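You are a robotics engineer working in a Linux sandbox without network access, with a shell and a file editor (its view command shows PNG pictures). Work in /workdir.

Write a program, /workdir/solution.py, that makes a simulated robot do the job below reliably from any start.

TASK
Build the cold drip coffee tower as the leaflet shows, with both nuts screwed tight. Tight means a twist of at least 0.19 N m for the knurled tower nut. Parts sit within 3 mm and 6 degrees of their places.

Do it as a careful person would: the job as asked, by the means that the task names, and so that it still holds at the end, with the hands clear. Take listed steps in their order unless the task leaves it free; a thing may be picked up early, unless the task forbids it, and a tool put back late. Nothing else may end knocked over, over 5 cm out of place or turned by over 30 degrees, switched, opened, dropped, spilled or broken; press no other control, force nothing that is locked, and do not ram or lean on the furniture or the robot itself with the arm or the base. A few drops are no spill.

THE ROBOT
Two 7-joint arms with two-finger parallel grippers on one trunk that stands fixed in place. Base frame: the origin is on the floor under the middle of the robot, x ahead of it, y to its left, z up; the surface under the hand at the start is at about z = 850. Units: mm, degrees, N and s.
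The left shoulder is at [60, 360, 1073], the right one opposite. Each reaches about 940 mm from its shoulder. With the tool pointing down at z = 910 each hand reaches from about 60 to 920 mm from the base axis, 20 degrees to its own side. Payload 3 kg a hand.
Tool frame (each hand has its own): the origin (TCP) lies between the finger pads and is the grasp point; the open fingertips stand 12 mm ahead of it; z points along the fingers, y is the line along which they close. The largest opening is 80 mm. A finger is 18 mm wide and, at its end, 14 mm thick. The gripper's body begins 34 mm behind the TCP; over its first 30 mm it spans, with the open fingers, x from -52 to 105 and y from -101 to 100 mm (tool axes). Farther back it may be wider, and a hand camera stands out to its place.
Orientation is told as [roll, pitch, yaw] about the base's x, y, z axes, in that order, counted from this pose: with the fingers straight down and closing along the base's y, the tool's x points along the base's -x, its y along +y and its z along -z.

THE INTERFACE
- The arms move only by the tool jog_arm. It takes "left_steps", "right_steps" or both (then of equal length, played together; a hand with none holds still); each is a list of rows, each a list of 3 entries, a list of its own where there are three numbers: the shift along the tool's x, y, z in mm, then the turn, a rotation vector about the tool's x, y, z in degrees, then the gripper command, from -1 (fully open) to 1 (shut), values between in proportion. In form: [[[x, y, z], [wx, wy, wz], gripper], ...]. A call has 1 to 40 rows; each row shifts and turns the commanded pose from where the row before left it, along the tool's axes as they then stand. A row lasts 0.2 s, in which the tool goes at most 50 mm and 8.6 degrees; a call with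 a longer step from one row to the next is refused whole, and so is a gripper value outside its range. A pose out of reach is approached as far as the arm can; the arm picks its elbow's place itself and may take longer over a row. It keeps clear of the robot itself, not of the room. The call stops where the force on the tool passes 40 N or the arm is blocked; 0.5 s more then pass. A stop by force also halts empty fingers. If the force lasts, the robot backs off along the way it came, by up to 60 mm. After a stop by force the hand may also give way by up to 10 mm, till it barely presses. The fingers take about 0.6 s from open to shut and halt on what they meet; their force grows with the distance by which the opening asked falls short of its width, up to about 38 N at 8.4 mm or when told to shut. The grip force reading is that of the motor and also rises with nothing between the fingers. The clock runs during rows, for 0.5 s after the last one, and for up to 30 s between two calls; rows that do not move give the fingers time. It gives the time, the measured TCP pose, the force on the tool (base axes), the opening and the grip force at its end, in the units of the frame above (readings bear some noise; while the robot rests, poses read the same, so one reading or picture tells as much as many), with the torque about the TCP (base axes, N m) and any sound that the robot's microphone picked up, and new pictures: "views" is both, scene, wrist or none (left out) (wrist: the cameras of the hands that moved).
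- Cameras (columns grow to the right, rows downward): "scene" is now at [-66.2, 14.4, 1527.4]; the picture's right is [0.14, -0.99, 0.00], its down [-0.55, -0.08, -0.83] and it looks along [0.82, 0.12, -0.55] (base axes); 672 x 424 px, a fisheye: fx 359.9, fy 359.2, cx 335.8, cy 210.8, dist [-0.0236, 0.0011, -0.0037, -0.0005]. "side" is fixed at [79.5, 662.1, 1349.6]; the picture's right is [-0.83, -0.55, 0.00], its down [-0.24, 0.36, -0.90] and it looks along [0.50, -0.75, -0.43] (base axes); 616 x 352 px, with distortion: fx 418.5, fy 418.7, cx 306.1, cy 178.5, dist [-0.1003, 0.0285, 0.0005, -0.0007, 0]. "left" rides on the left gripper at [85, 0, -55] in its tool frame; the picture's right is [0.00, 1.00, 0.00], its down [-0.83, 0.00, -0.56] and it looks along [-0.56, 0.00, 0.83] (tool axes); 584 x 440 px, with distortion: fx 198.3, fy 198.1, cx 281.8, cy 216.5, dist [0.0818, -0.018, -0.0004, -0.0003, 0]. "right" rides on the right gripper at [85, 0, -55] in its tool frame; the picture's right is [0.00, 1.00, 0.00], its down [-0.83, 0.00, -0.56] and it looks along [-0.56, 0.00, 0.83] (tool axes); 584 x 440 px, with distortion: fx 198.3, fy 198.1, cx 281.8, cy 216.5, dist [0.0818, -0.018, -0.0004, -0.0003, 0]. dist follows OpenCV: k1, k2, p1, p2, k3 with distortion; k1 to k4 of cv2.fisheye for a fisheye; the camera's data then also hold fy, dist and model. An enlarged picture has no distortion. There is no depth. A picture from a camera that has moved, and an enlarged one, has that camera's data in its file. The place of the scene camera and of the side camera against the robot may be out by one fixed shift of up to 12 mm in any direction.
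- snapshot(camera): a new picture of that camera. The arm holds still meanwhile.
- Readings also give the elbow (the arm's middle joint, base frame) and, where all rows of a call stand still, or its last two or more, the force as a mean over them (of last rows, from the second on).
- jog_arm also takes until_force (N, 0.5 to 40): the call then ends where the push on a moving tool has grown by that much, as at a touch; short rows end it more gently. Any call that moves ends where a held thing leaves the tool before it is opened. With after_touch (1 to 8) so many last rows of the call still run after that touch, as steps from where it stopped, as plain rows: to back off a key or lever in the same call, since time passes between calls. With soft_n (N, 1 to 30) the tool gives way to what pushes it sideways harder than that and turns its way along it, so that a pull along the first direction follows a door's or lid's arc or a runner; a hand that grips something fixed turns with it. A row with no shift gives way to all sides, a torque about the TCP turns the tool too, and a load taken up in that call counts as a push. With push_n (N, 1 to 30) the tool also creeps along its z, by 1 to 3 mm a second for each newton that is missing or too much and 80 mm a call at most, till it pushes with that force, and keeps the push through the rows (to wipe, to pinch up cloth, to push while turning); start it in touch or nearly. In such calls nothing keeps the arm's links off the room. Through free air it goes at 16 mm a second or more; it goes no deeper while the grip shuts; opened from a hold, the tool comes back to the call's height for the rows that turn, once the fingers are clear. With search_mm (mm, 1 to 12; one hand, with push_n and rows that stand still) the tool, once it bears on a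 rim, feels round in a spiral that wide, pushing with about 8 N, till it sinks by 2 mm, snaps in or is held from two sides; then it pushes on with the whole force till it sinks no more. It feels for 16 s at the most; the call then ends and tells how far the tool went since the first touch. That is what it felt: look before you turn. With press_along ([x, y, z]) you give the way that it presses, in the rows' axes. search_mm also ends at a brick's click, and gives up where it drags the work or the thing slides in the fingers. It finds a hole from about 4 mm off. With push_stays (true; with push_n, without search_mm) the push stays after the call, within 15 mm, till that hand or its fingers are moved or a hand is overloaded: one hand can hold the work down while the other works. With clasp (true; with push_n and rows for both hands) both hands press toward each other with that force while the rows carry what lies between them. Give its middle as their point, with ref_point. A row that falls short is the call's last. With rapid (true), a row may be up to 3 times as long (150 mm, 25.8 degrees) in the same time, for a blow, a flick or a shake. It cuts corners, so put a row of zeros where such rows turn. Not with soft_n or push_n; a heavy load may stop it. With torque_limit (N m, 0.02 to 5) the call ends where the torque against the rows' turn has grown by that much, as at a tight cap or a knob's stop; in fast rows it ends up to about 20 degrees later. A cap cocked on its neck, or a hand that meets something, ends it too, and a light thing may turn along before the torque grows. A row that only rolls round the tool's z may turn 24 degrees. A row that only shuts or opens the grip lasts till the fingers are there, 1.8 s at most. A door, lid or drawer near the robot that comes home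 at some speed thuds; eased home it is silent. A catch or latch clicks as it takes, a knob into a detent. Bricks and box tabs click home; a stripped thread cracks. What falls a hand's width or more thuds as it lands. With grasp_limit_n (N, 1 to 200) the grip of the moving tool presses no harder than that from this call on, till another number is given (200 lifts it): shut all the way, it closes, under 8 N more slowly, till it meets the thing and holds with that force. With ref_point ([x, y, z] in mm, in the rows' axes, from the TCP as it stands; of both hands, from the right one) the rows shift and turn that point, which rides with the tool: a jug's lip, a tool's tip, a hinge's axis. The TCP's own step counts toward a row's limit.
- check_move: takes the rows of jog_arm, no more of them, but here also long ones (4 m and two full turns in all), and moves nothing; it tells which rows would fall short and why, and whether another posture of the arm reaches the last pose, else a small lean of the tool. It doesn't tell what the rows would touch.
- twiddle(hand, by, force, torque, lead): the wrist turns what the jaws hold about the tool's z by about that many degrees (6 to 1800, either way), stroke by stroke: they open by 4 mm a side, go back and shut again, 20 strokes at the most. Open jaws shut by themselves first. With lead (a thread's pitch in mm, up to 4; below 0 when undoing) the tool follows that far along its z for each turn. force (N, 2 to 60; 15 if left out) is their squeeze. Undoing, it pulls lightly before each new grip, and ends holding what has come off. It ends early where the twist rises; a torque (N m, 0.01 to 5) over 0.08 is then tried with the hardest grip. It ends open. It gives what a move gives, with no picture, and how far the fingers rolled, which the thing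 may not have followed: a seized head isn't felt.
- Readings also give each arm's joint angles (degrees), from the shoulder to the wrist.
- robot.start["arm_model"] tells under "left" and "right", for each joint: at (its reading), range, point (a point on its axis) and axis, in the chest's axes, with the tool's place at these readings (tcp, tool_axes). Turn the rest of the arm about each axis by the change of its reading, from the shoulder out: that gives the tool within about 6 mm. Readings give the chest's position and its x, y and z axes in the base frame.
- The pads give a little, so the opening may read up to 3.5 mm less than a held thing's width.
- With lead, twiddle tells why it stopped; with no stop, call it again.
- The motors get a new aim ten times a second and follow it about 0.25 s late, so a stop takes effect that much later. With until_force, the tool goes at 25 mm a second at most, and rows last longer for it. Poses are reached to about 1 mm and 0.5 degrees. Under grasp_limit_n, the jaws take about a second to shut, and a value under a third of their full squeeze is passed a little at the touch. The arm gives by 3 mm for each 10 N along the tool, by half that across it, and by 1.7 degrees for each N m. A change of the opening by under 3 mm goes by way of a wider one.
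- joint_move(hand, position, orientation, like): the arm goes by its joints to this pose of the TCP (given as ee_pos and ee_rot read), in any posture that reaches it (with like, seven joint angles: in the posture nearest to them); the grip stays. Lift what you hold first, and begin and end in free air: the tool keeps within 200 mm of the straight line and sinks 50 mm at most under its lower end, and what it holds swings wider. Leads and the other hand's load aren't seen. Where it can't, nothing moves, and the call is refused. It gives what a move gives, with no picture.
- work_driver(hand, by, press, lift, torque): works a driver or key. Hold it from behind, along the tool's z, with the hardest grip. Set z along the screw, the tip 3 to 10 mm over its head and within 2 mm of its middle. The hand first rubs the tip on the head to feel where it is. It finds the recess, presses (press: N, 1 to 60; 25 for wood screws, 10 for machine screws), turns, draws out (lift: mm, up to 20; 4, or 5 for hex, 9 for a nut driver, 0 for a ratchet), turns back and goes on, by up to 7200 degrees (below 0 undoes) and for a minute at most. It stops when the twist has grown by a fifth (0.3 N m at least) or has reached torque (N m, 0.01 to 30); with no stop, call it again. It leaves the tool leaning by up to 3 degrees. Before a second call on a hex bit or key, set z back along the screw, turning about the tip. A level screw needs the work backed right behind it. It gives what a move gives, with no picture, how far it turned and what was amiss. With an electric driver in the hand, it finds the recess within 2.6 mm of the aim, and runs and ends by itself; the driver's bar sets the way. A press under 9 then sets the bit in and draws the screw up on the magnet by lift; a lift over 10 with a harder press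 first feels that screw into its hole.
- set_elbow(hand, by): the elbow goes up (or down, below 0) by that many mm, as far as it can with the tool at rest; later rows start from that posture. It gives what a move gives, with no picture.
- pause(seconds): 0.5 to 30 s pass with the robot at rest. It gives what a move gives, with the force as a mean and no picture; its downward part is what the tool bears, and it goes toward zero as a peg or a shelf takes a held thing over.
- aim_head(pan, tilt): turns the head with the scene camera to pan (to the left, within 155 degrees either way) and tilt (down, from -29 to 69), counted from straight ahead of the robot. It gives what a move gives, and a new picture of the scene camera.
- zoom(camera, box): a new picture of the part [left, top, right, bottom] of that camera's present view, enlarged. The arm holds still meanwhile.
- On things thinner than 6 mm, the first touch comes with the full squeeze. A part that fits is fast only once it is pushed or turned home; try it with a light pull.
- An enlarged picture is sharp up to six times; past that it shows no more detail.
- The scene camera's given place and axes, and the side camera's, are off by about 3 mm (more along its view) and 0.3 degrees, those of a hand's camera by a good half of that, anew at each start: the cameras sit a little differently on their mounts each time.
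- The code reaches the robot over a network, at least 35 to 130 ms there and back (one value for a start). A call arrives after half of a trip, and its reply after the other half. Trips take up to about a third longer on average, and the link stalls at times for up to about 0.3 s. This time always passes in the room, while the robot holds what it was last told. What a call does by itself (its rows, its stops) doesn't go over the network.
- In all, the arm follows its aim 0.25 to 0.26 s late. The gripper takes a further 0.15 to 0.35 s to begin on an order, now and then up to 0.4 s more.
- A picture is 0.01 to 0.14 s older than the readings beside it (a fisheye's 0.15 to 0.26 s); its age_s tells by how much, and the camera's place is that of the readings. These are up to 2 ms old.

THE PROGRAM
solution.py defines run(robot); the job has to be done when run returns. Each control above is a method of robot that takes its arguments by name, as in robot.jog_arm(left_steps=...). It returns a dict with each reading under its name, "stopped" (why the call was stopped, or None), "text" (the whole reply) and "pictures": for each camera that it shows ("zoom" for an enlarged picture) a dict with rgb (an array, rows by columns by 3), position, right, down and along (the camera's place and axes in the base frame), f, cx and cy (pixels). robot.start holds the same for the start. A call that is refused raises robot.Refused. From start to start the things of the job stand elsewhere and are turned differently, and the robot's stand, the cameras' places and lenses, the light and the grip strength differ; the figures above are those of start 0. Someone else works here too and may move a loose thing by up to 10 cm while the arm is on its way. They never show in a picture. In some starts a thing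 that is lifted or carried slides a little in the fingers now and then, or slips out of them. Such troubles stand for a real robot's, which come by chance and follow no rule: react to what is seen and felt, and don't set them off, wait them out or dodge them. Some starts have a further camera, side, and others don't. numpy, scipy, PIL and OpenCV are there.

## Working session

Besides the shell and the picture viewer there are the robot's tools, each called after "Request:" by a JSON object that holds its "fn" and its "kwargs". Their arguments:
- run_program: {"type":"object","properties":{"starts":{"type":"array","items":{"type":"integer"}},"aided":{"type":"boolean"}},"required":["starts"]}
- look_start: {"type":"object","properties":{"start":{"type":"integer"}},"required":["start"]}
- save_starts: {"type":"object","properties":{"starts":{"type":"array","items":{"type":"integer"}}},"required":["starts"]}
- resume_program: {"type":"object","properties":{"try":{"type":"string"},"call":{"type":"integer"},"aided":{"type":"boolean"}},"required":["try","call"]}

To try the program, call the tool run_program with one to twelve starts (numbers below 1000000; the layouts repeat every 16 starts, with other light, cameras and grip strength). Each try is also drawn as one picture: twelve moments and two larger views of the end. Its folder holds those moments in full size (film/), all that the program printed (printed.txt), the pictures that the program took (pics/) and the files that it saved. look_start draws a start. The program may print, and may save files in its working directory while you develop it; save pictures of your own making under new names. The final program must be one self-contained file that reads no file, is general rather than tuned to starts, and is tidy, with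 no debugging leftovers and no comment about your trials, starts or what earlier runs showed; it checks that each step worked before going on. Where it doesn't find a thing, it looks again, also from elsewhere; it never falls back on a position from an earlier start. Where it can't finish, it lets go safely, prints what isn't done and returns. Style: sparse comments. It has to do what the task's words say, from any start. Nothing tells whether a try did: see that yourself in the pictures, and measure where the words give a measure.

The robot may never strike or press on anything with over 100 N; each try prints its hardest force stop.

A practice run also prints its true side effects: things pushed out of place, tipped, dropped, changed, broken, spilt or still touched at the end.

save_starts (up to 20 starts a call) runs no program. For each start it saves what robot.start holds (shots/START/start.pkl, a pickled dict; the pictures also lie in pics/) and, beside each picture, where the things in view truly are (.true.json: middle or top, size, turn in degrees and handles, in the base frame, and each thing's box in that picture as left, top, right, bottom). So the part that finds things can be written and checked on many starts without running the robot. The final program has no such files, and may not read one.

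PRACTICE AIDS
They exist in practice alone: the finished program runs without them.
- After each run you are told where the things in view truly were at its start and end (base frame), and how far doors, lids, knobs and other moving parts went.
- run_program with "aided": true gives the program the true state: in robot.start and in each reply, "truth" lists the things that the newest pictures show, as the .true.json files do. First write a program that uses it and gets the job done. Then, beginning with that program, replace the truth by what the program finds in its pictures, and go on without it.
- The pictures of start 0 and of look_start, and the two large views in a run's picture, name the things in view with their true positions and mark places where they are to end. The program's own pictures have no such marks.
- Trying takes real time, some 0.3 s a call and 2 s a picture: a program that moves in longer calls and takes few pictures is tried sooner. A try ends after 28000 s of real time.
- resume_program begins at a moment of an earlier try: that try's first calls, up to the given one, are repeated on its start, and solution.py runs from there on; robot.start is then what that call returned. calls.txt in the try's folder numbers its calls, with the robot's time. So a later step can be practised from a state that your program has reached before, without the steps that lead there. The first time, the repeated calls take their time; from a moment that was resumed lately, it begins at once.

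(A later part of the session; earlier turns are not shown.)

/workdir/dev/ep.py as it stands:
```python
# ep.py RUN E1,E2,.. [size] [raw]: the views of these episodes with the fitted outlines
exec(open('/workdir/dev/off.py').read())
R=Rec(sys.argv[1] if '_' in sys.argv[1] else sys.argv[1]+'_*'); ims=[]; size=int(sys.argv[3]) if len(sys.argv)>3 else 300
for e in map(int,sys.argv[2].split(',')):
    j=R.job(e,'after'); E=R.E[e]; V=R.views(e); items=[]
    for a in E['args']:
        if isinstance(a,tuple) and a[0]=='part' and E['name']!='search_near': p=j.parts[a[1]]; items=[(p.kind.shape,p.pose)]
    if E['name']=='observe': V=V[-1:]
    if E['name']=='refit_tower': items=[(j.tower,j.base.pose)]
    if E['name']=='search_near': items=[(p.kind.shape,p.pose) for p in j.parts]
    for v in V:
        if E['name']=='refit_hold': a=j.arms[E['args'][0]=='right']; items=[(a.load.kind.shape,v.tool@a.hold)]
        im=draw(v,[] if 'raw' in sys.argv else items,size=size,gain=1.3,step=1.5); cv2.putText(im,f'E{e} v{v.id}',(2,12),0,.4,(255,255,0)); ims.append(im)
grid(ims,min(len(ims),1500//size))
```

```bash
cd /workdir; grep -E " [<>] " runs/028_start107/log.txt | grep ">" | sed -n 7,56p | cut -c1-110; python3 dev/ep.py 028_start107 12,16,17,25,26,41,42,51 370
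```

```text
  76   72.6  > fit_in E6 ('step', 0, 'carafe')
  76   72.6   > choose_grip E7 ('step', 0, 'carafe')
  76   72.6   > pick E8 
  79   98.6    > observe E9 right ('part', 16, 'carafe') []
  81  101.8    > observe E10 right ('part', 16, 'carafe') [48]
  85  109.0  > recover E11 ('step', 0, 'carafe')
  86  110.2   > search_near E12 right ('part', 16, 'carafe')
  94  120.6  > fit_in E13 ('step', 0, 'carafe')
  94  120.6   > choose_grip E14 ('step', 0, 'carafe')
  94  120.6   > pick E15 
  96  126.0    > observe E16 right ('part', 18, 'carafe') []
  98  129.2    > observe E17 right ('part', 18, 'carafe') [53]
 102  136.3   > carry E18 right ('step', 0, 'carafe')
 105  139.9    > refit_hold E19 right [55]
 105  139.9   > put_down E20 right 
 108  150.2  > recover E21 ('step', 0, 'carafe')
 108  150.2  > fit_in E22 ('step', 0, 'carafe')
 108  150.2   > choose_grip E23 ('step', 0, 'carafe')
 108  150.2   > pick E24 
 109  152.9    > observe E25 right ('part', 18, 'carafe') []
 111  156.4    > observe E26 right ('part', 18, 'carafe') [56]
 114  159.5  > recover E27 ('step', 0, 'carafe')
 114  159.5  > fit_in E28 ('step', 0, 'carafe')
 114  159.5   > choose_grip E29 ('step', 0, 'carafe')
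 114  159.5   > pick E30 
 115  163.2    > observe E31 right ('part', 18, 'carafe') []
 117  166.5    > observe E32 right ('part', 18, 'carafe') [58]
 121  173.7   > carry E33 right ('step', 0, 'carafe')
 124  179.6    > refit_hold E34 right [60]
 126  181.0    > refit_hold E35 right [61]
 126  181.0   > put_down E36 right 
 129  191.8  > recover E37 ('step', 0, 'carafe')
 129  191.8  > fit_in E38 ('step', 0, 'carafe')
 129  191.8   > choose_grip E39 ('step', 0, 'carafe')
 129  191.8   > pick E40 
 130  197.5    > observe E41 right ('part', 18, 'carafe') []
 132  200.7    > observe E42 right ('part', 18, 'carafe') [62]
 136  207.5   > carry E43 right ('step', 0, 'carafe')
 139  211.6    > refit_hold E44 right [64]
 140  211.6    > refit_tower E45 right [65]
 140  211.6   > insert E46 right ('step', 0, 'carafe') 
 145  223.0    > refit_hold E47 right [66, 67, 68]
 145  223.0    > refit_tower E48 right [66, 67]
 157  235.6   > refit_tower E49 right [69, 70]
 157  235.6   > inspect E50 right ('step', 0, 'carafe') ('part', 18, 'carafe') [70]
 157  235.6  > recover E51 ('step', 1, 'funnel')
 157  235.6  > fit_in E52 ('step', 1, 'funnel')
 157  235.6   > choose_grip E53 ('step', 1, 'funnel')
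 157  235.6   > pick E54 
 159  240.0    > observe E55 right ('part', 2, 'funnel') []
```

View /workdir/pics/s.png

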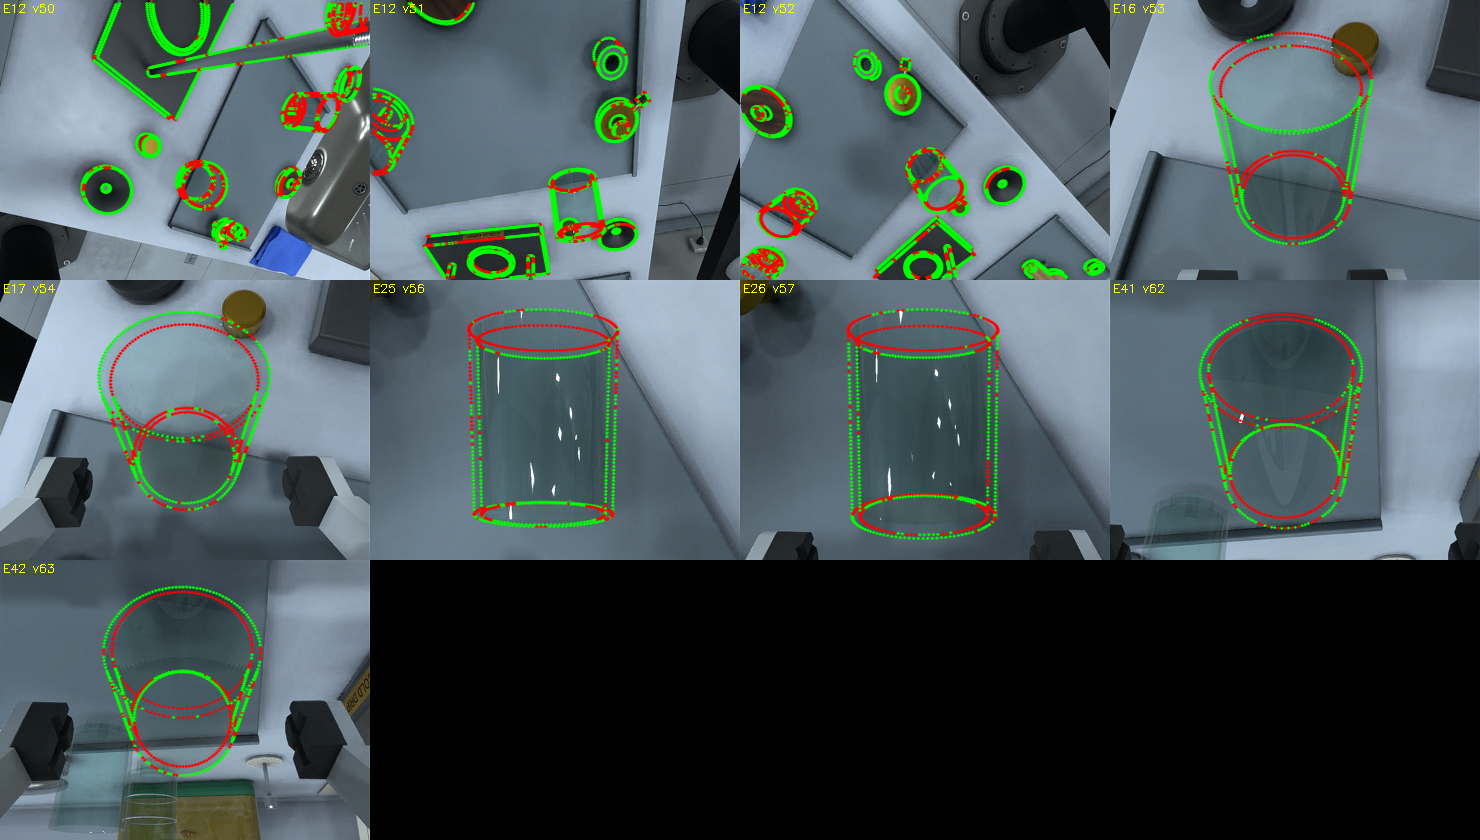

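```bash
cd /workdir; python3 dev/ep.py 028_start107 9,10,16,17,25,26,41,42,44,50 490 raw
```

```text
(no output)
```

View /workdir/pics/s.png

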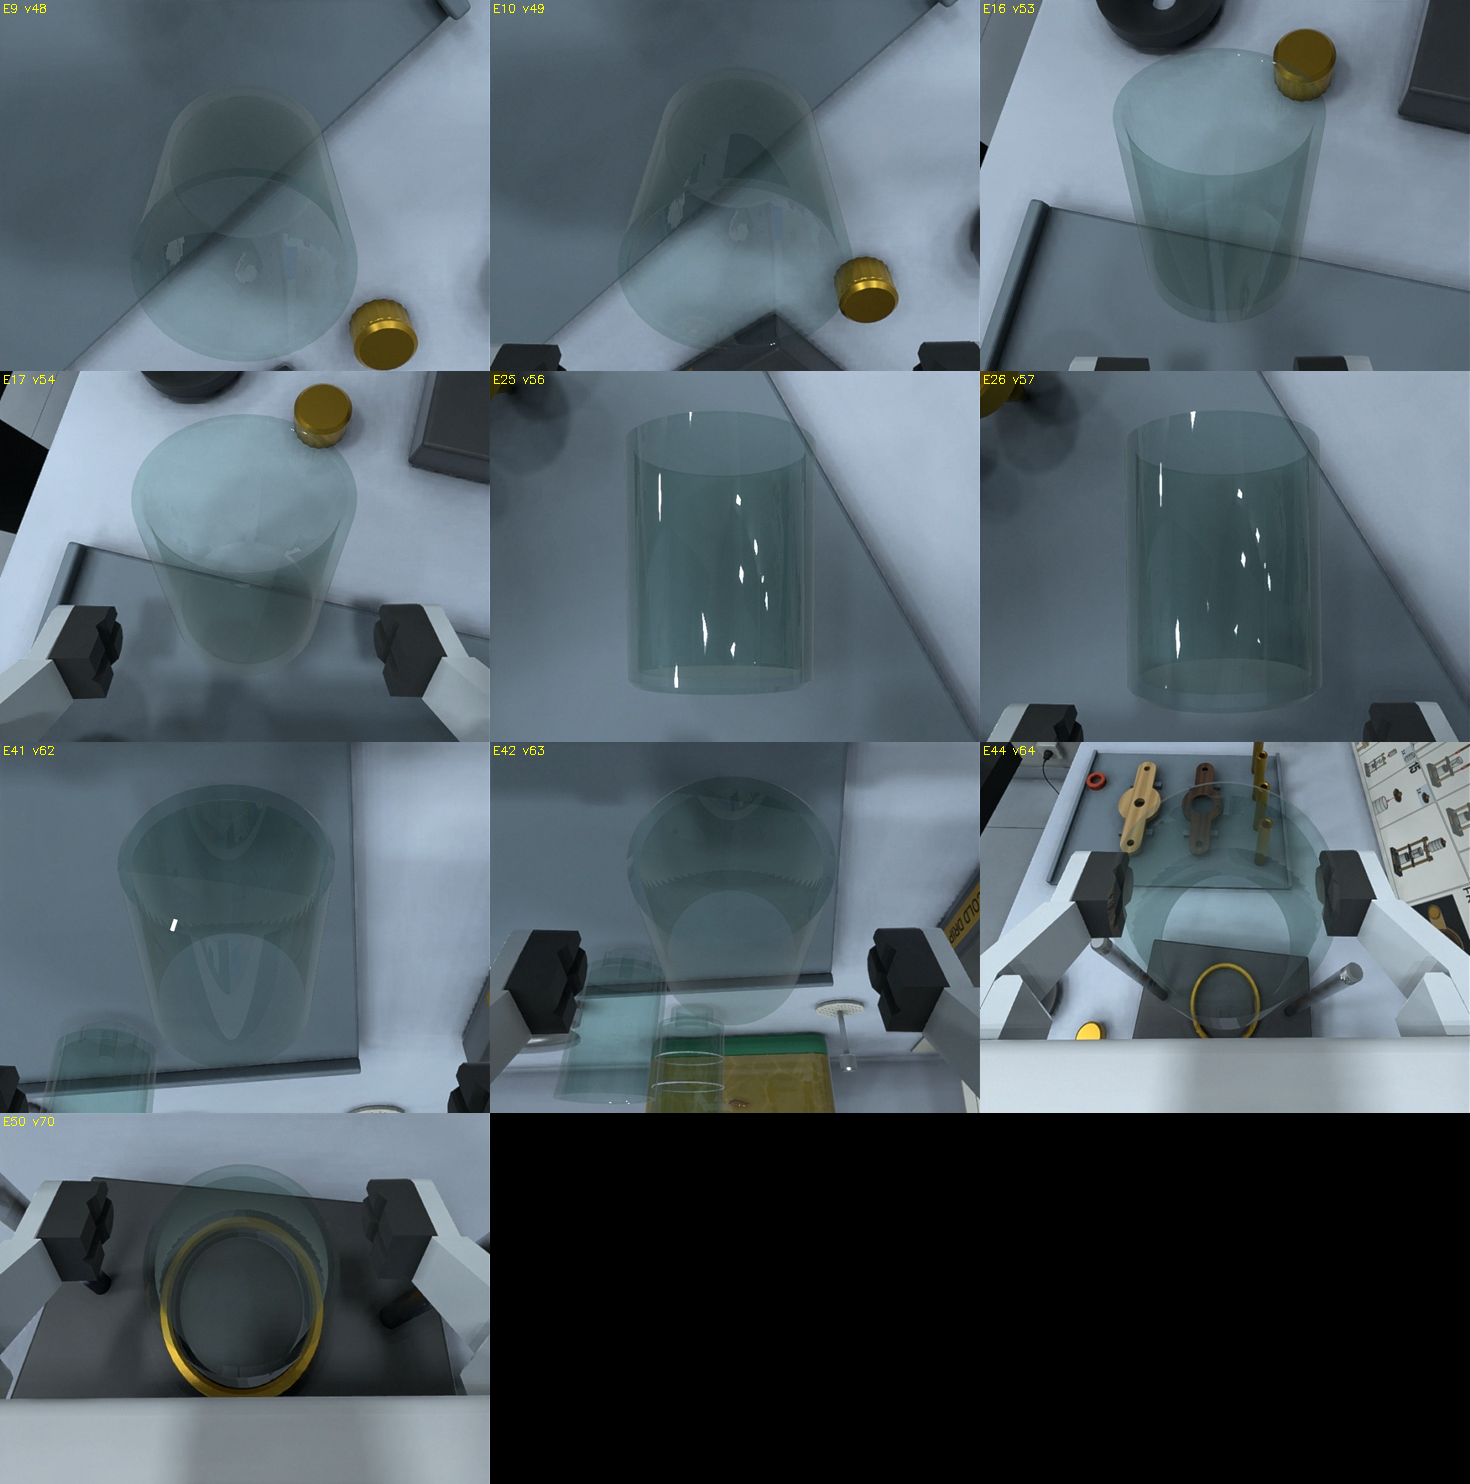

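```bash
cd /workdir; dev/lg 028_start106 | grep -n "grounds glass" | head -3;  dev/lg 028_start106 | awk '/grounds glass/{f=1} f' | head -24; grep -E " > " runs/028_start106/log.txt | awk '/grounds glass/{f=1} f' | head -16
```

```text
56: 300 420.6 > fit_in E85 ('step' 5 'grounds glass')
61: 313 443.4 > fit_in E92 ('step' 5 'grounds glass')
63: 319 484.3 ! choose_grip Trouble('the grounds glass cannot be gripped where it was seen')
 300 420.6 > fit_in E85 ('step' 5 'grounds glass')
 300 420.6 < choose_grip right part [909.4 -123.2 850.4] lean 0.0 yaw -0.0 grasp [-1.8 -1.1 63.1] lean 135.0 yaw -150.0 tool [907.5 -124.3 913.5] lean 135.0 yaw -150.0 q [26. 
 304 430.2 < observe True d[0.8 0.72 -0.2] r[0.03 0.05 -0.] [910.2 -122.5 850.2] lean 0.1 yaw -0.0 
 306 433.4 < observe False d[0. 0. 0.] r[-0. -0. 0.] [910.2 -122.5 850.2] lean 0.1 yaw -0.0 
 313 443.4 < search_near 
 313 443.4 > fit_in E92 ('step' 5 'grounds glass')
 319 484.3 < search_near 
 319 484.3 ! choose_grip Trouble('the grounds glass cannot be gripped where it was seen')
 319 484.3 ! fit_in Trouble('the grounds glass cannot be gripped where it was seen')
 319 484.3 > fit_in E96 ('step' 5 'grounds glass')
 325 526.6 < search_near 
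 325 526.6 ! choose_grip Trouble('the grounds glass cannot be gripped where it was seen')
 325 526.6 ! fit_in Trouble('the grounds glass cannot be gripped where it was seen')
 325 526.6 > fit_in E100 ('step' 5 'grounds glass')
 331 570.7 < search_near 
 331 570.7 ! choose_grip Trouble('the grounds glass cannot be gripped where it was seen')
 331 570.7 ! fit_in Trouble('the grounds glass cannot be gripped where it was seen')
 331 570.7 > fit_in E104 ('step' 5 'grounds glass')
 337 614.7 < search_near 
 337 614.7 ! choose_grip Trouble('the grounds glass cannot be gripped where it was seen')
 337 614.7 ! fit_in Trouble('the grounds glass cannot be gripped where it was seen')
 337 614.7 > fit_in E108 ('step' 5 'grounds glass')
 343 658.7 < search_near 
 343 658.7 ! choose_grip Trouble('the grounds glass cannot be gripped where it was seen')
 300  420.6  > recover E84 ('step', 5, 'grounds glass')
 300  420.6  > fit_in E85 ('step', 5, 'grounds glass')
 300  420.6   > choose_grip E86 ('step', 5, 'grounds glass')
 300  420.6   > pick E87 
 303  430.2    > observe E88 right ('part', 16, 'grounds glass') []
 305  433.4    > observe E89 right ('part', 16, 'grounds glass') [94]
 307  434.9    > search_near E90 right ('part', 16, 'grounds glass')
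 313  443.4  > recover E91 ('step', 5, 'grounds glass')
 313  443.4  > fit_in E92 ('step', 5, 'grounds glass')
 313  443.4   > choose_grip E93 ('step', 5, 'grounds glass')
 313  443.4    > search_near E94 right ('part', 18, 'grounds glass')
 319  484.3  > recover E95 ('step', 5, 'grounds glass')
 319  484.3  > fit_in E96 ('step', 5, 'grounds glass')
 319  484.3   > choose_grip E97 ('step', 5, 'grounds glass')
 319  484.3    > search_near E98 right ('part', 18, 'grounds glass')
 325  526.6  > recover E99 ('step', 5, 'grounds glass')
```

```bash
cd /workdir; W=200 dev/lg 028_start106 300 313; python3 dev/ep.py 028_start106 88,89,90 490 raw
```

```text
 300 420.6 . jog_a l 9 [643.1 27.4 1144.0] [0.6 0.2 -112.9] F [0.4 -0.9 -0.8] T [-0.02 0.02 0.01] w 67.4 
 300 420.6 < refit_tower False d[0. 0. 0.] r[0. 0. -0.] [643.1 27.1 848.9] lean 0.1 yaw -98.2
 300 420.6 > inspect E83 left ('step' 4 'dark shelf') ('part' 12 'dark shelf') [93]
 300 420.6 < inspect True [0.2 -0.1 124.1] lean 0.0 yaw 0.0 
 300 420.6 < fit_in 
 300 420.6 > recover E84 ('step' 5 'grounds glass')
 300 420.6 < recover 
 300 420.6 > fit_in E85 ('step' 5 'grounds glass')
 300 420.6 > choose_grip E86 ('step' 5 'grounds glass')
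 300 420.6 < choose_grip right part [909.4 -123.2 850.4] lean 0.0 yaw -0.0 grasp [-1.8 -1.1 63.1] lean 135.0 yaw -150.0 tool [907.5 -124.3 913.5] lean 135.0 yaw -150.0 q [26. 44. -12. 82. 61. 17. -63.
 300 420.6 > pick E87 
 301 425.4 . joint l 0 [359.8 480.1 1289.5] [0.1 0.0 0.0] F [-0.2 -0.2 -0.4] T [0.0 0.04 0.02] w 67.4 
 302 428.2 . joint r 0 [703.2 -339.3 1213.8] [13.5 -30.3 22.1] F [0.0 -0.4 1.1] T [0.03 0.01 0.0] w 24.1 
 303 430.2 . joint r 0 [858.2 -152.4 970.4] [0.1 -44.8 30.0] F [-0.5 0.0 0.2] T [0.0 0.01 -0.01] w 24.1 
 304 430.2 fit grounds glass 0.94
 304 430.2 < observe True d[0.8 0.72 -0.2] r[0.03 0.05 -0.] [910.2 -122.5 850.2] lean 0.1 yaw -0.0 
 305 433.4 . jog_a r 12 {'uf': 4} [885.9 -135.3 939.3] [0.1 -44.8 30.0] F [0.4 -0.1 0.0] T [0.02 0.0 -0.01] w 64.4 
 306 433.4 fit grounds glass 0.39
 306 433.4 < observe False d[0. 0. 0.] r[-0. -0. 0.] [910.2 -122.5 850.2] lean 0.1 yaw -0.0 
 307 434.9 . jog_a r 3 [857.6 -152.2 968.7] [0.1 -44.8 30.0] F [0.3 0.9 -0.8] T [0.02 -0.05 0.01] w 64.4 
 307 434.9 > search_near E90 right ('part' 16 'grounds glass')
 308 437.2 . joint r 0 [792.0 -194.0 1132.9] [-17.7 -10.8 75.4] F [-0.7 0.0 0.2] T [-0.01 0.04 0.01] w 64.4 
 310 441.1 . joint r 0 [747.0 -182.3 1112.9] [33.6 7.0 -66.0] F [0.4 -0.2 1.2] T [-0.02 0.01 0.04] w 64.4 
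 312 443.4 . joint r 0 [793.0 -50.7 1132.7] [17.6 -11.1 -75.2] F [-0.2 0.0 0.6] T [0.01 0.04 -0.01] w 64.4 
 313 443.4 < search_near 
 313 443.4 < pick False
 313 443.4 < fit_in 
 313 443.4 > recover E91 ('step' 5 'grounds glass')
 313 443.4 < recover 
 313 443.4 > fit_in E92 ('step' 5 'grounds glass')
 313 443.4 > choose_grip E93 ('step' 5 'grounds glass')
 313 443.4 > search_near E94 right ('part' 18 'grounds glass')
```

View /workdir/pics/s.png

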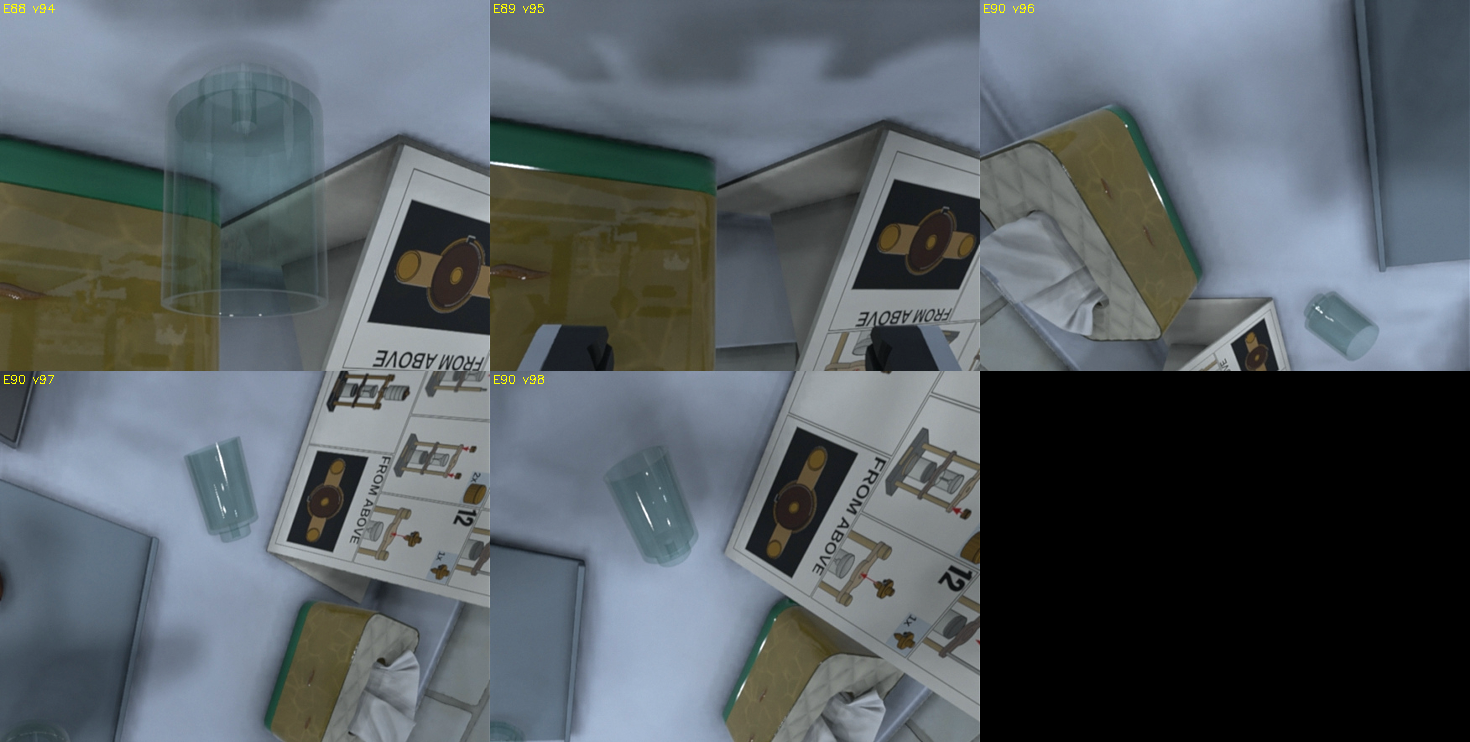

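```bash
cd /workdir; cat dev/why.py; cat dev/t12.py; cat dev/off.py; cat src/20_chain.py
```

```text
exec(open('/workdir/dev/off.py').read())
R=Rec(sys.argv[1]); e=[i for i,e in enumerate(R.E) if e['name']=='choose_grip'][-1] if len(sys.argv)<3 else int(sys.argv[2]); j=R.job(e); st=STEPS[R.E[e]['args'][0][1]]
part=next(p for p in j.loose if p.kind.name==st.name); pl=j.planner(True); print(part.pose[:3,3],lean(part.pose),'level',pl.level, j.base.pose[:3,3])
for (width,height),pitch in itertools.product(part.kind.grips,range(-75,76,15)):
    grasp=shift(z=height)@turn(pitch*Y)@DOWN@shift(z=-3); tools=part.pose@SPINS@grasp
    ways=[tools@shift(z=-b) for b in (15,40,80)]+[shift(z=50)@tools]; boxes=hand_boxes(pl.opening(width)); spot=tools[0,:3,3]
    g=[np.min([hand_gap(T,boxes,b) for T in (tools,*ways)],0) for b in (as_balls(part.skin),within(pl.terrain.relief,spot,170),pl.balls(part),pl.terrain.backdrop)]
    hc=pl.hand_cost(tools,pl.opening(width),ways,as_balls(part.skin),pl.balls(part))
    pc=pl.pick_costs(j.arms,part,SPINS@grasp,width); plc=pl.place_costs(j.arms,part,grasp,width,j.seats(st)[0])
    print(height,pitch,'self/relief/others/back ok',[(x>l).sum() for x,l in zip(g,(.7,1,2.5,6))],'hand',np.isfinite(hc).sum(),'pick',[np.isfinite(c[0]).sum() for c in pc],'place',[np.isfinite(c[0]).sum() for c in plc], 'back best', np.where(g[2]>2.5,g[3],-99).max().round())
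# planner on random layouts: t12.py first last
exec(open('/workdir/dev/off.py').read())
cv2.setNumThreads(1)
N=[0]
def swing(a,T,q): setq(a,q); N[0]+=1
Arm.swing=swing; Job.search_near=lambda *a:None
def jog(a,T): setq(a,a.chain.solve(a.joints[None],T[None],30)[0][0])
C=[0]; _bg=Planner.best_grip
def bg(*a): r=_bg(*a); C[0]=min(C[0],r[0]); return r
Planner.best_grip=bg
def layout(seed):
    rg=np.random.default_rng(seed); s=LAY[seed%13]
    r=Fake(); r.start=pickle.load(open(f'/workdir/shots/{s}/start.pkl','rb')); J=Job(r)
    P,B,G=pickle.load(open(f'/workdir/data/w{s}.pkl','rb')); J.terrain=Terrain.__new__(Terrain); vars(J.terrain).update(G); L=J.terrain.level
    fixed=[Part(KINDS[n],T) for n,T in P if n in('column','dark shelf','pale shelf')]; ref=next(p for p in fixed if p.kind.name=='dark shelf').middle
    def gap(p,others): return cKDTree(np.vstack([o.skin for o in others])[:,:2]).query(p.skin[:,:2])[0].min()
    while True:
        J.base=Part(KINDS['base'],shift(ref[0]+rg.uniform(-140,75),ref[1]-rg.uniform(180,280),L)@turn(rg.uniform(0,360)*Z),np.eye(4))
        if gap(J.base,fixed)>45 and 470<J.base.pose[0,3]<720: break
    J.parts=[J.base]+fixed; bd=J.terrain.backdrop; bd=bd[bd[:,2]<L+40]
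    for n in ('carafe','funnel','grounds glass','filter','spreader','tank','lid','valve','nut','nut','bung'):
        while True:
            T=shift(ref[0]+rg.uniform(-200,225),rg.uniform(ref[1]-630,ref[1]+(200 if n in('nut','bung') else -90)),L)
            if n=='valve': T=shift(ref[0]+rg.uniform(-200,20),ref[1]-rg.uniform(300,580),L)
            T[2,3]+=min(J.terrain.heights[tuple(J.terrain.cells(T[None,:3,3])[0])],8); new=[]
            if n=='valve':
                tilt=rg.choice([0,0,0,53,53,131]); T=T@turn(rg.uniform(0,360)*Z)
                if tilt: T=resting(VALVE,turn(rg.uniform(0,360)*Z)@turn(tilt*Y)@turn(rg.uniform(150,390)*Z),T[:3,3])
                else: new=[Part(KINDS['holder'],T)]; T=shift(z=.5)@T
            p=Part(KINDS[n],T)
            if gap(p,J.parts)>25 and norm(bd[:,:2]-T[:2,3]).min()>17+25+p.kind.shape.radius and T[0,3]>300 and T[1,3]>-440 and (J.terrain.even(p.skin) if seed>=100 else not J.terrain.other[tuple(J.terrain.cells(p.skin).T)].any()): break
        J.parts+=[p]+new
    for a in J.arms: setq(a,a.home_joints)
    return J
def play(J):
    o=[]; B=J.base.pose
    for st in STEPS:
      J.detours=0; J.tried=[]
      for k in range(8):
        try:
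            a=next((a for a in J.arms if a.load),None)
            if not a:
                C[0]=np.inf; ven=None; g=J.choose_grip(st); a=g.arm; p=g.part; J.take_over(a); pl=J.planner(); N[0]=0
                T=p.pose@g.grasp; ven=a,T; pl.travel(a,T@shift(z=-80),g.joints); jog(a,T); jog(a,shift(z=pl.lift(p))@T)
                a.load,a.hold=p,inv(g.grasp); a.readings[a.side+'_width']=g.width
            pl=J.planner(daring=5); f=pl.best_release(a,g.width,J.targets(st,p)); ven=None
            if not f: raise Trouble('no release')
            tg,tool,q=f; ven=a,tool
            pl.travel(a,shift(z=pl.entry(tg))@tool,q); p.pose=tool@a.hold; a.load=None
            if C[0]>22 or tg.tilt is not None: o.append(f"{p.kind.name[:3]}:{a.side[0]}{180-lean(T):.0f}/{180-lean(tool):.0f}c{C[0]:.0f}"+(f'REST{tg.tilt}' if tg.tilt is not None else ''))
            if tg.tilt is None and st.name=='nut':
                p.pose=tg.pose; ven=None; g=J.planner(True).turning_grip(p)
                if lean(g.grasp)<179: o.append(f'(turn{180-lean(g.grasp):.0f})')
            if tg.tilt is None: p.seat=inv(B)@p.pose; break
            J.detours+=1
        except Trouble as e:
            o.append(f'{st.name[:3]}:({str(e)[-18:]})')
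            if ven: J.tried.append(ven)
            else: k=9; break
      else: k=9
      if k==9:
            p=next(p for p in J.loose if p.kind.name==st.name); o.append(f'FAIL{p.middle[:2].round()}'); p.pose=J.seats(st)[0].pose; p.seat=inv(B)@p.pose
            for a in J.arms: a.load=None; setq(a,a.home_joints)
    return o
if len(sys.argv)>1 and sys.argv[0].endswith('t12.py'):
  for seed in eval(sys.argv[1]):
    t0=time.time(); J=layout(seed); o=play(J); print(seed,f'{time.time()-t0:.0f}s',J.base.pose[:2,3].round(),*o,flush=True)
import glob,pickle,time,sys
for f in sorted(glob.glob('/workdir/src/*.py')): exec(compile(open(f).read(),f,'exec'))
def cam_of(p): return pose(p['position'],Rotation.from_matrix(np.transpose([p['right'],p['down'],p['along']])).as_matrix())
def mkview(l,cast=(0,0)):
    p=l['pic']; return View(cv2.imdecode(p['rgb'],1),l['tool']@CAMERA_MOUNT,p['f'],(p['cx'],p['cy']),l['tool'],80,cast)
def survey(s):
    d=pickle.load(open(f'/workdir/data/c{s}.pkl','rb')); V=[]; d['cast']={}
    for h in('left','right'):
        v=[top_view([mkview(l) for l in d['log'] if l['hand']==h and l['tag']==f'survey{k}'],850) for k in range(3)]
        d['cast'][h]=c=counter_cast(v)
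        for x in v: x.cast=c
        V+=v
    return d,V
SH={'tower base':BASE,'glass carafe':CARAFE,'carafe funnel':FUNNEL,'brass column':COLUMN,'dark shelf':DARK_SHELF,'pale shelf':PALE_SHELF,'grounds glass':GLASS,'filter disc':FILTER,'drip spreader':SPREADER,'drip valve':VALVE,'tank bung':BUNG,'water tank':TANK,'tank lid':LID}
def truth_pose(t): return shift(t['centre'][0],t['centre'][1],t['foot_top_z'][0])@turn([0,0,t['yaw']])@(shift(0,7.5) if 'valve' in t['name'] else np.eye(4))
def draw(view,items,crop=None,size=300,gain=1.5,step=2):
    im=np.clip(view.rgb*float(gain),0,255).astype('B')
    if crop is None: k=size/im.shape[1]; o=np.zeros(2); hh=int(im.shape[0]*k)
    else:
        r=crop[1]*view.scale(crop[0]); o=view.project(crop[0])-r; k=size/2/r; hh=size
    im=cv2.warpAffine(im,np.array([[k,0,-o[0]*k],[0,k,-o[1]*k]]),(size,hh),flags=cv2.INTER_CUBIC)
    for sh,T in items:
        L=Outline(sh,T,view,step)
        for p,s in zip((L.uv-o)*k,L.support()): cv2.circle(im,(int(p[0]*8),int(p[1]*8)),7,(0,255,0) if s>.3 else (255,0,0),-1,cv2.LINE_AA,3)
    return im
def grid(ims,cols,out='/workdir/pics/s.png'):
    h=max(i.shape[0] for i in ims); w=max(i.shape[1] for i in ims); W=np.zeros((-(-len(ims)//cols)*h,cols*w,3),'B')
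    for k,i in enumerate(ims): W[k//cols*h:k//cols*h+i.shape[0],k%cols*w:k%cols*w+i.shape[1]]=i
    cv2.imwrite(out,W[...,::-1])
np.set_printoptions(suppress=True,linewidth=200,precision=2)
LAY=(0,1,2,3,4,5,6,7,8,9,10,12,13)
def cached(s):
    V,t=pickle.load(open(f'/tmp/v{s}.pkl','rb')); return [View(v[0].astype('f'),*v[1:]) for v in V],t
PAL=dict(black=(0,0,0),steel=(0,0,255),cream=(255,255,255),glass=(0,255,0),walnut=(120,60,20),beech=(255,160,120),brass=(255,220,0),red=(255,0,0),tray=(0,160,200))
def tones_pic(v):
    im=np.full(v.rgb.shape,128,'B')
    for t,c in PAL.items(): im[v.tones[t]>0]=c
    return im
def seen_in(name,minscale=1.4,maxtilt=0):
    cal=pickle.load(open('/workdir/data/cal.pkl','rb')); G=[]
    for s in LAY:
        d=pickle.load(open(f'/workdir/data/c{s}.pkl','rb'))
        for t in [t for t in d['truth'] if t['name']==name and t['tilt']<=maxtilt][:1]:
            T=truth_pose(t); V=[]
            for l in d['log']:
                p=l['pic']; C=l['tool']@CAMERA_MOUNT; C=nudged(C,C,cal[s,l['hand']]); v=View(None,C,p['f'],(p['cx'],p['cy']),l['tool'],80,(0,0))
                uv=v.project(apply(T,SH[name].skin))
                if (uv>0).all() and (uv<(584,443)).all() and v.scale(T[:3,3])>minscale: v.rgb=cv2.imdecode(p['rgb'],1); V.append(v)
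            if V: G.append(dict(V=V,T=T))
    return G
Terrain.sink=np.array([766.,-615,850])
class Fake:
    class Refused(Exception): pass
class Rec:
    def __init__(s,run):
        s.d=d=glob.glob(f'/workdir/runs/{run}')[0]; s.E,s.T=pickle.load(open(d+'/episodes.pkl','rb')); s.start=pickle.load(open(d+'/start.pkl','rb'))
        s.V=[v for f in sorted(glob.glob(d+'/views*.pkl')) for v in pickle.load(open(f,'rb'))]
    def view(s,i): v=s.V[i]; w=View(cv2.imdecode(v[0],1),*v[1:7]); w.truth=v[7]; w.id=i; return w
    def views(s,e): e=s.E[e]; return [s.view(i) for i in [i for a in e['args'] if isinstance(a,list) for i in a]+list(range(e['v0'],e['v1']))]
    def job(s,e,when='before'):
        r=Fake(); r.start=s.start; j=Job(r); st=s.E[e][when]; j.arms[0].readings.update(st['readings'])
        j.parts=[Part(KINDS[n],**d) for n,d in st['parts']]; j.base=j.parts[0] if j.parts else None
        j.built={STEPS[k]:j.parts[p] for k,p in st['built'].items()}
        for a,d in zip(j.arms,st['arms']): vars(a).update(d); a.load=None if d['load'] is None else j.parts[d['load']]
        if s.T: j.terrain=Terrain.__new__(Terrain); vars(j.terrain).update(s.T)
        return j
def setq(arm,q):
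    T=arm.chain.forward(q[None])[0][0]; arm.readings.update({arm.side+'_joint angles':q,arm.side+'_ee_pos':T[:3,3],arm.side+'_ee_rot':Rotation.from_matrix((T@DOWN)[:3,:3]).as_euler('xyz',True)})
# ---------------------------------------------------------------- the arm's shape and kinematics

HAND_BODY = np.array([
    [[-21, -102, -118], [21, 102, -34]], [[-29, -45, -115], [29, 45, -75]], [[-53, -17, -85], [-20, 17, -45]],
    [[74, -14, -89], [112, 14, -51]], [[20, -7, -102], [85, 7, -68]], [[-26, -92, -157], [26, 92, -113]],
    [[-38, -60, -165], [38, 60, -113]]], float)
CAMERA_MOUNT = shift(85, 0, -55) @ turn(-34.216 * Y) @ turn(90 * Z)


def hand_boxes(width):
    """Boxes (low and high corner, tool frame) of the hand; the first two are the pads."""
    boxes = []
    for half, y0, y1, z0, z1 in ((9, 0, 14.5, -6, 12), (10, 9, 21, -16, -6), (10.5, 11, 26.5, -34, -16)):
        y0, y1 = y0 + width / 2, y1 + width / 2
        boxes += [[[-half, y0, z0], [half, y1, z1]], [[-half, -y1, z0], [half, -y0, z1]]]
    return np.concatenate([boxes, HAND_BODY])


def hand_gap(tools, boxes, balls):
    """Least distance from the hand, at each tool pose, to the balls (x, y, z, radius)."""
    gaps = np.full(len(tools), 99.0)
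    mid, half = (a.T[..., None].astype('f') for a in (boxes.mean(1), np.ptp(boxes, axis=1) / 2))
    centres, radii = np.ascontiguousarray(balls.T[:3], 'f'), balls[:, 3].astype('f')
    for i, T in enumerate(np.float32(tools)):
        p = T[:3, :3].T @ (centres - T[:3, 3:])
        near = (np.abs(p - np.float32([[30], [0], [-140]])) - radii < [[120], [135], [190]]).all(0)
        if near.any():
            p = np.ascontiguousarray(p[:, near])
            squares = (np.maximum(np.abs(p[:, None] - mid) - half, 0) ** 2).sum(0).min(0)
            wrist = np.maximum(np.hypot(*p[:2]) - 45, 0) ** 2 + np.maximum(np.abs(p[2] + 201) - 89, 0) ** 2
            gaps[i] = min(99, (np.sqrt(np.minimum(squares, wrist)) - radii[near]).min())
    return gaps


def segment_gap(a, b, points):
    """Distances (segments by points) from the segments a-b to the points."""
    ab = b - a
    rel = points[None] - a[:, None]
    s = np.clip(np.einsum('nmk,nk->nm', rel, ab) / (ab * ab).sum(1)[:, None], 0, 1)
    return norm(rel - s[..., None] * ab[:, None])


class Chain:
    """Kinematics of one arm, for many postures at once."""

    def __init__(self, start, side):
        model, chest = start['arm_model'][side], pose(start['chest position'], np.transpose(start['chest axes']))
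        self.at = np.array(model['at'])
        self.low, self.high = np.transpose(model['range'])
        self.points = apply(chest, model['point'])
        self.axes = unit(model['axis']) @ chest[:3, :3].T
        self.tool = chest @ pose(model['tcp'], Rotation.from_matrix(np.transpose(model['tool_axes'])).as_matrix())
        self.inward = 1 if side == 'right' else -1

    def forward(self, q):
        rot, origin = np.tile(np.eye(3), (len(q), 1, 1)), np.zeros((len(q), 3))
        points, axes = [], []
        for point, axis, angle in zip(self.points, self.axes, np.radians(q - self.at).T[..., None, None]):
            points.append(rot @ point + origin)
            axes.append(rot @ axis)
            K = np.cross(np.eye(3), axis)
            rot = rot @ (np.eye(3) + np.sin(angle) * K + (1 - np.cos(angle)) * (K @ K))
            origin = points[-1] - rot @ point
        T = np.tile(np.eye(4), (len(q), 1, 1))
        T[:, :3, :3], T[:, :3, 3] = rot, origin
        return T @ self.tool, np.stack(points, 1), np.stack(axes, 1)

    def solve(self, q, goals, rounds=12):
        """The postures that least joint motion leads to from q, and whether they reach the goals."""
        q, miss = np.array(q, float), np.zeros(len(q))
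        todo = np.arange(len(q))
        for _ in range(rounds):
            T, points, axes = self.forward(q[todo])
            spin = np.radians(rotvec(goals[todo, :3, :3] @ T[:, :3, :3].transpose(0, 2, 1)))
            error = np.hstack([(goals[todo, :3, 3] - T[:, :3, 3]) / 400, spin])
            J = np.concatenate([np.cross(axes, T[:, None, :3, 3] - points) / 400, axes], 2)
            step = (J @ np.linalg.solve(J.transpose(0, 2, 1) @ J + 1e-3 * np.eye(6), error[..., None]))[..., 0]
            q[todo] += np.degrees(step / np.maximum(1, np.abs(step).max(1, keepdims=True) / 0.5))
            miss[todo] = norm(error)
            todo = todo[miss[todo] > 1e-3]
            if not len(todo):
                break
        return q, miss < 3e-3

    def slack(self, q):
        """Degrees left before a joint's end or a stretched elbow."""
        return np.minimum(np.minimum(q - self.low, self.high - q).min(-1), 2 * (q[..., 3] - 36))

    def postures(self, goals, swings=(0, 45, 85, -40)):
        """Postures with the elbow at several heights: the index of the goal that each reaches, and its joints."""
        index = np.repeat(np.arange(len(goals)), len(swings))
        swing = np.tile(swings, len(goals))
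        wrists = goals[index, :3, 3] - 207 * goals[index, :3, 2] - self.points[0]
        q = np.tile([0.0, 15, 0, 95, 0, 75, 0], (len(index), 1))
        q[:, 0] = self.inward * heading(wrists)
        q += swing[:, None] * np.array([-0.7, 0, 1, 0, -0.4, 0, 0]) + np.abs(swing)[:, None] * np.eye(7)[1] * 0.3
        T, _, axes = self.forward(q)
        roll = heading(np.einsum('nki,nk->ni', T[:, :3, :3], goals[index, :3, 0]))
        q[:, 6] += roll * np.sign((axes[:, 6] * T[:, :3, 2]).sum(1))
        q, reached = self.solve(q, goals[index], 25)
        middle = (self.low + self.high) / 2
        q = middle + wrap(q - middle)
        good = reached & (self.slack(q) > 8)
        return index[good], q[good]

    def links(self, q):
        """The arm above the hand as capsules (ends and radius)."""
        _, points, axes = self.forward(q)
        shoulder, elbow, wrist = points[:, 1], points[:, 3], points[:, 5]
        fore = axes[:, 4] * np.sign((axes[:, 4] * (wrist - elbow)).sum(1, keepdims=True))
        side = axes[:, 5] * self.inward
        return [(shoulder, elbow, 72), (elbow - 55 * axes[:, 3], elbow + 55 * axes[:, 3], 62),
                (wrist - 384 * fore, wrist - 225 * fore, 58), (wrist - 220 * fore + 45 * side, wrist + 80 * side, 50),
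                (wrist - 12 * side, wrist + 85 * side, 57)]

    def arm_gap(self, q, balls, floor):
        gap = np.full(len(q), 99.0)
        for a, b, radius in self.links(q)[1:]:
            gap = np.minimum(gap, np.minimum(a[:, 2], b[:, 2]) - radius - floor)
            ends = np.vstack([a, b])
            reach = radius + 40 + balls[:, 3:]
            near = balls[((balls[:, :3] > ends.min(0) - reach) & (balls[:, :3] < ends.max(0) + reach)).all(1)]
            for i in range(0, len(q) if len(near) else 0, 200):
                d = segment_gap(a[i:i + 200], b[i:i + 200], near[:, :3]) - near[:, 3] - radius
                gap[i:i + 200] = np.minimum(gap[i:i + 200], d.min(1))
        return gap
```

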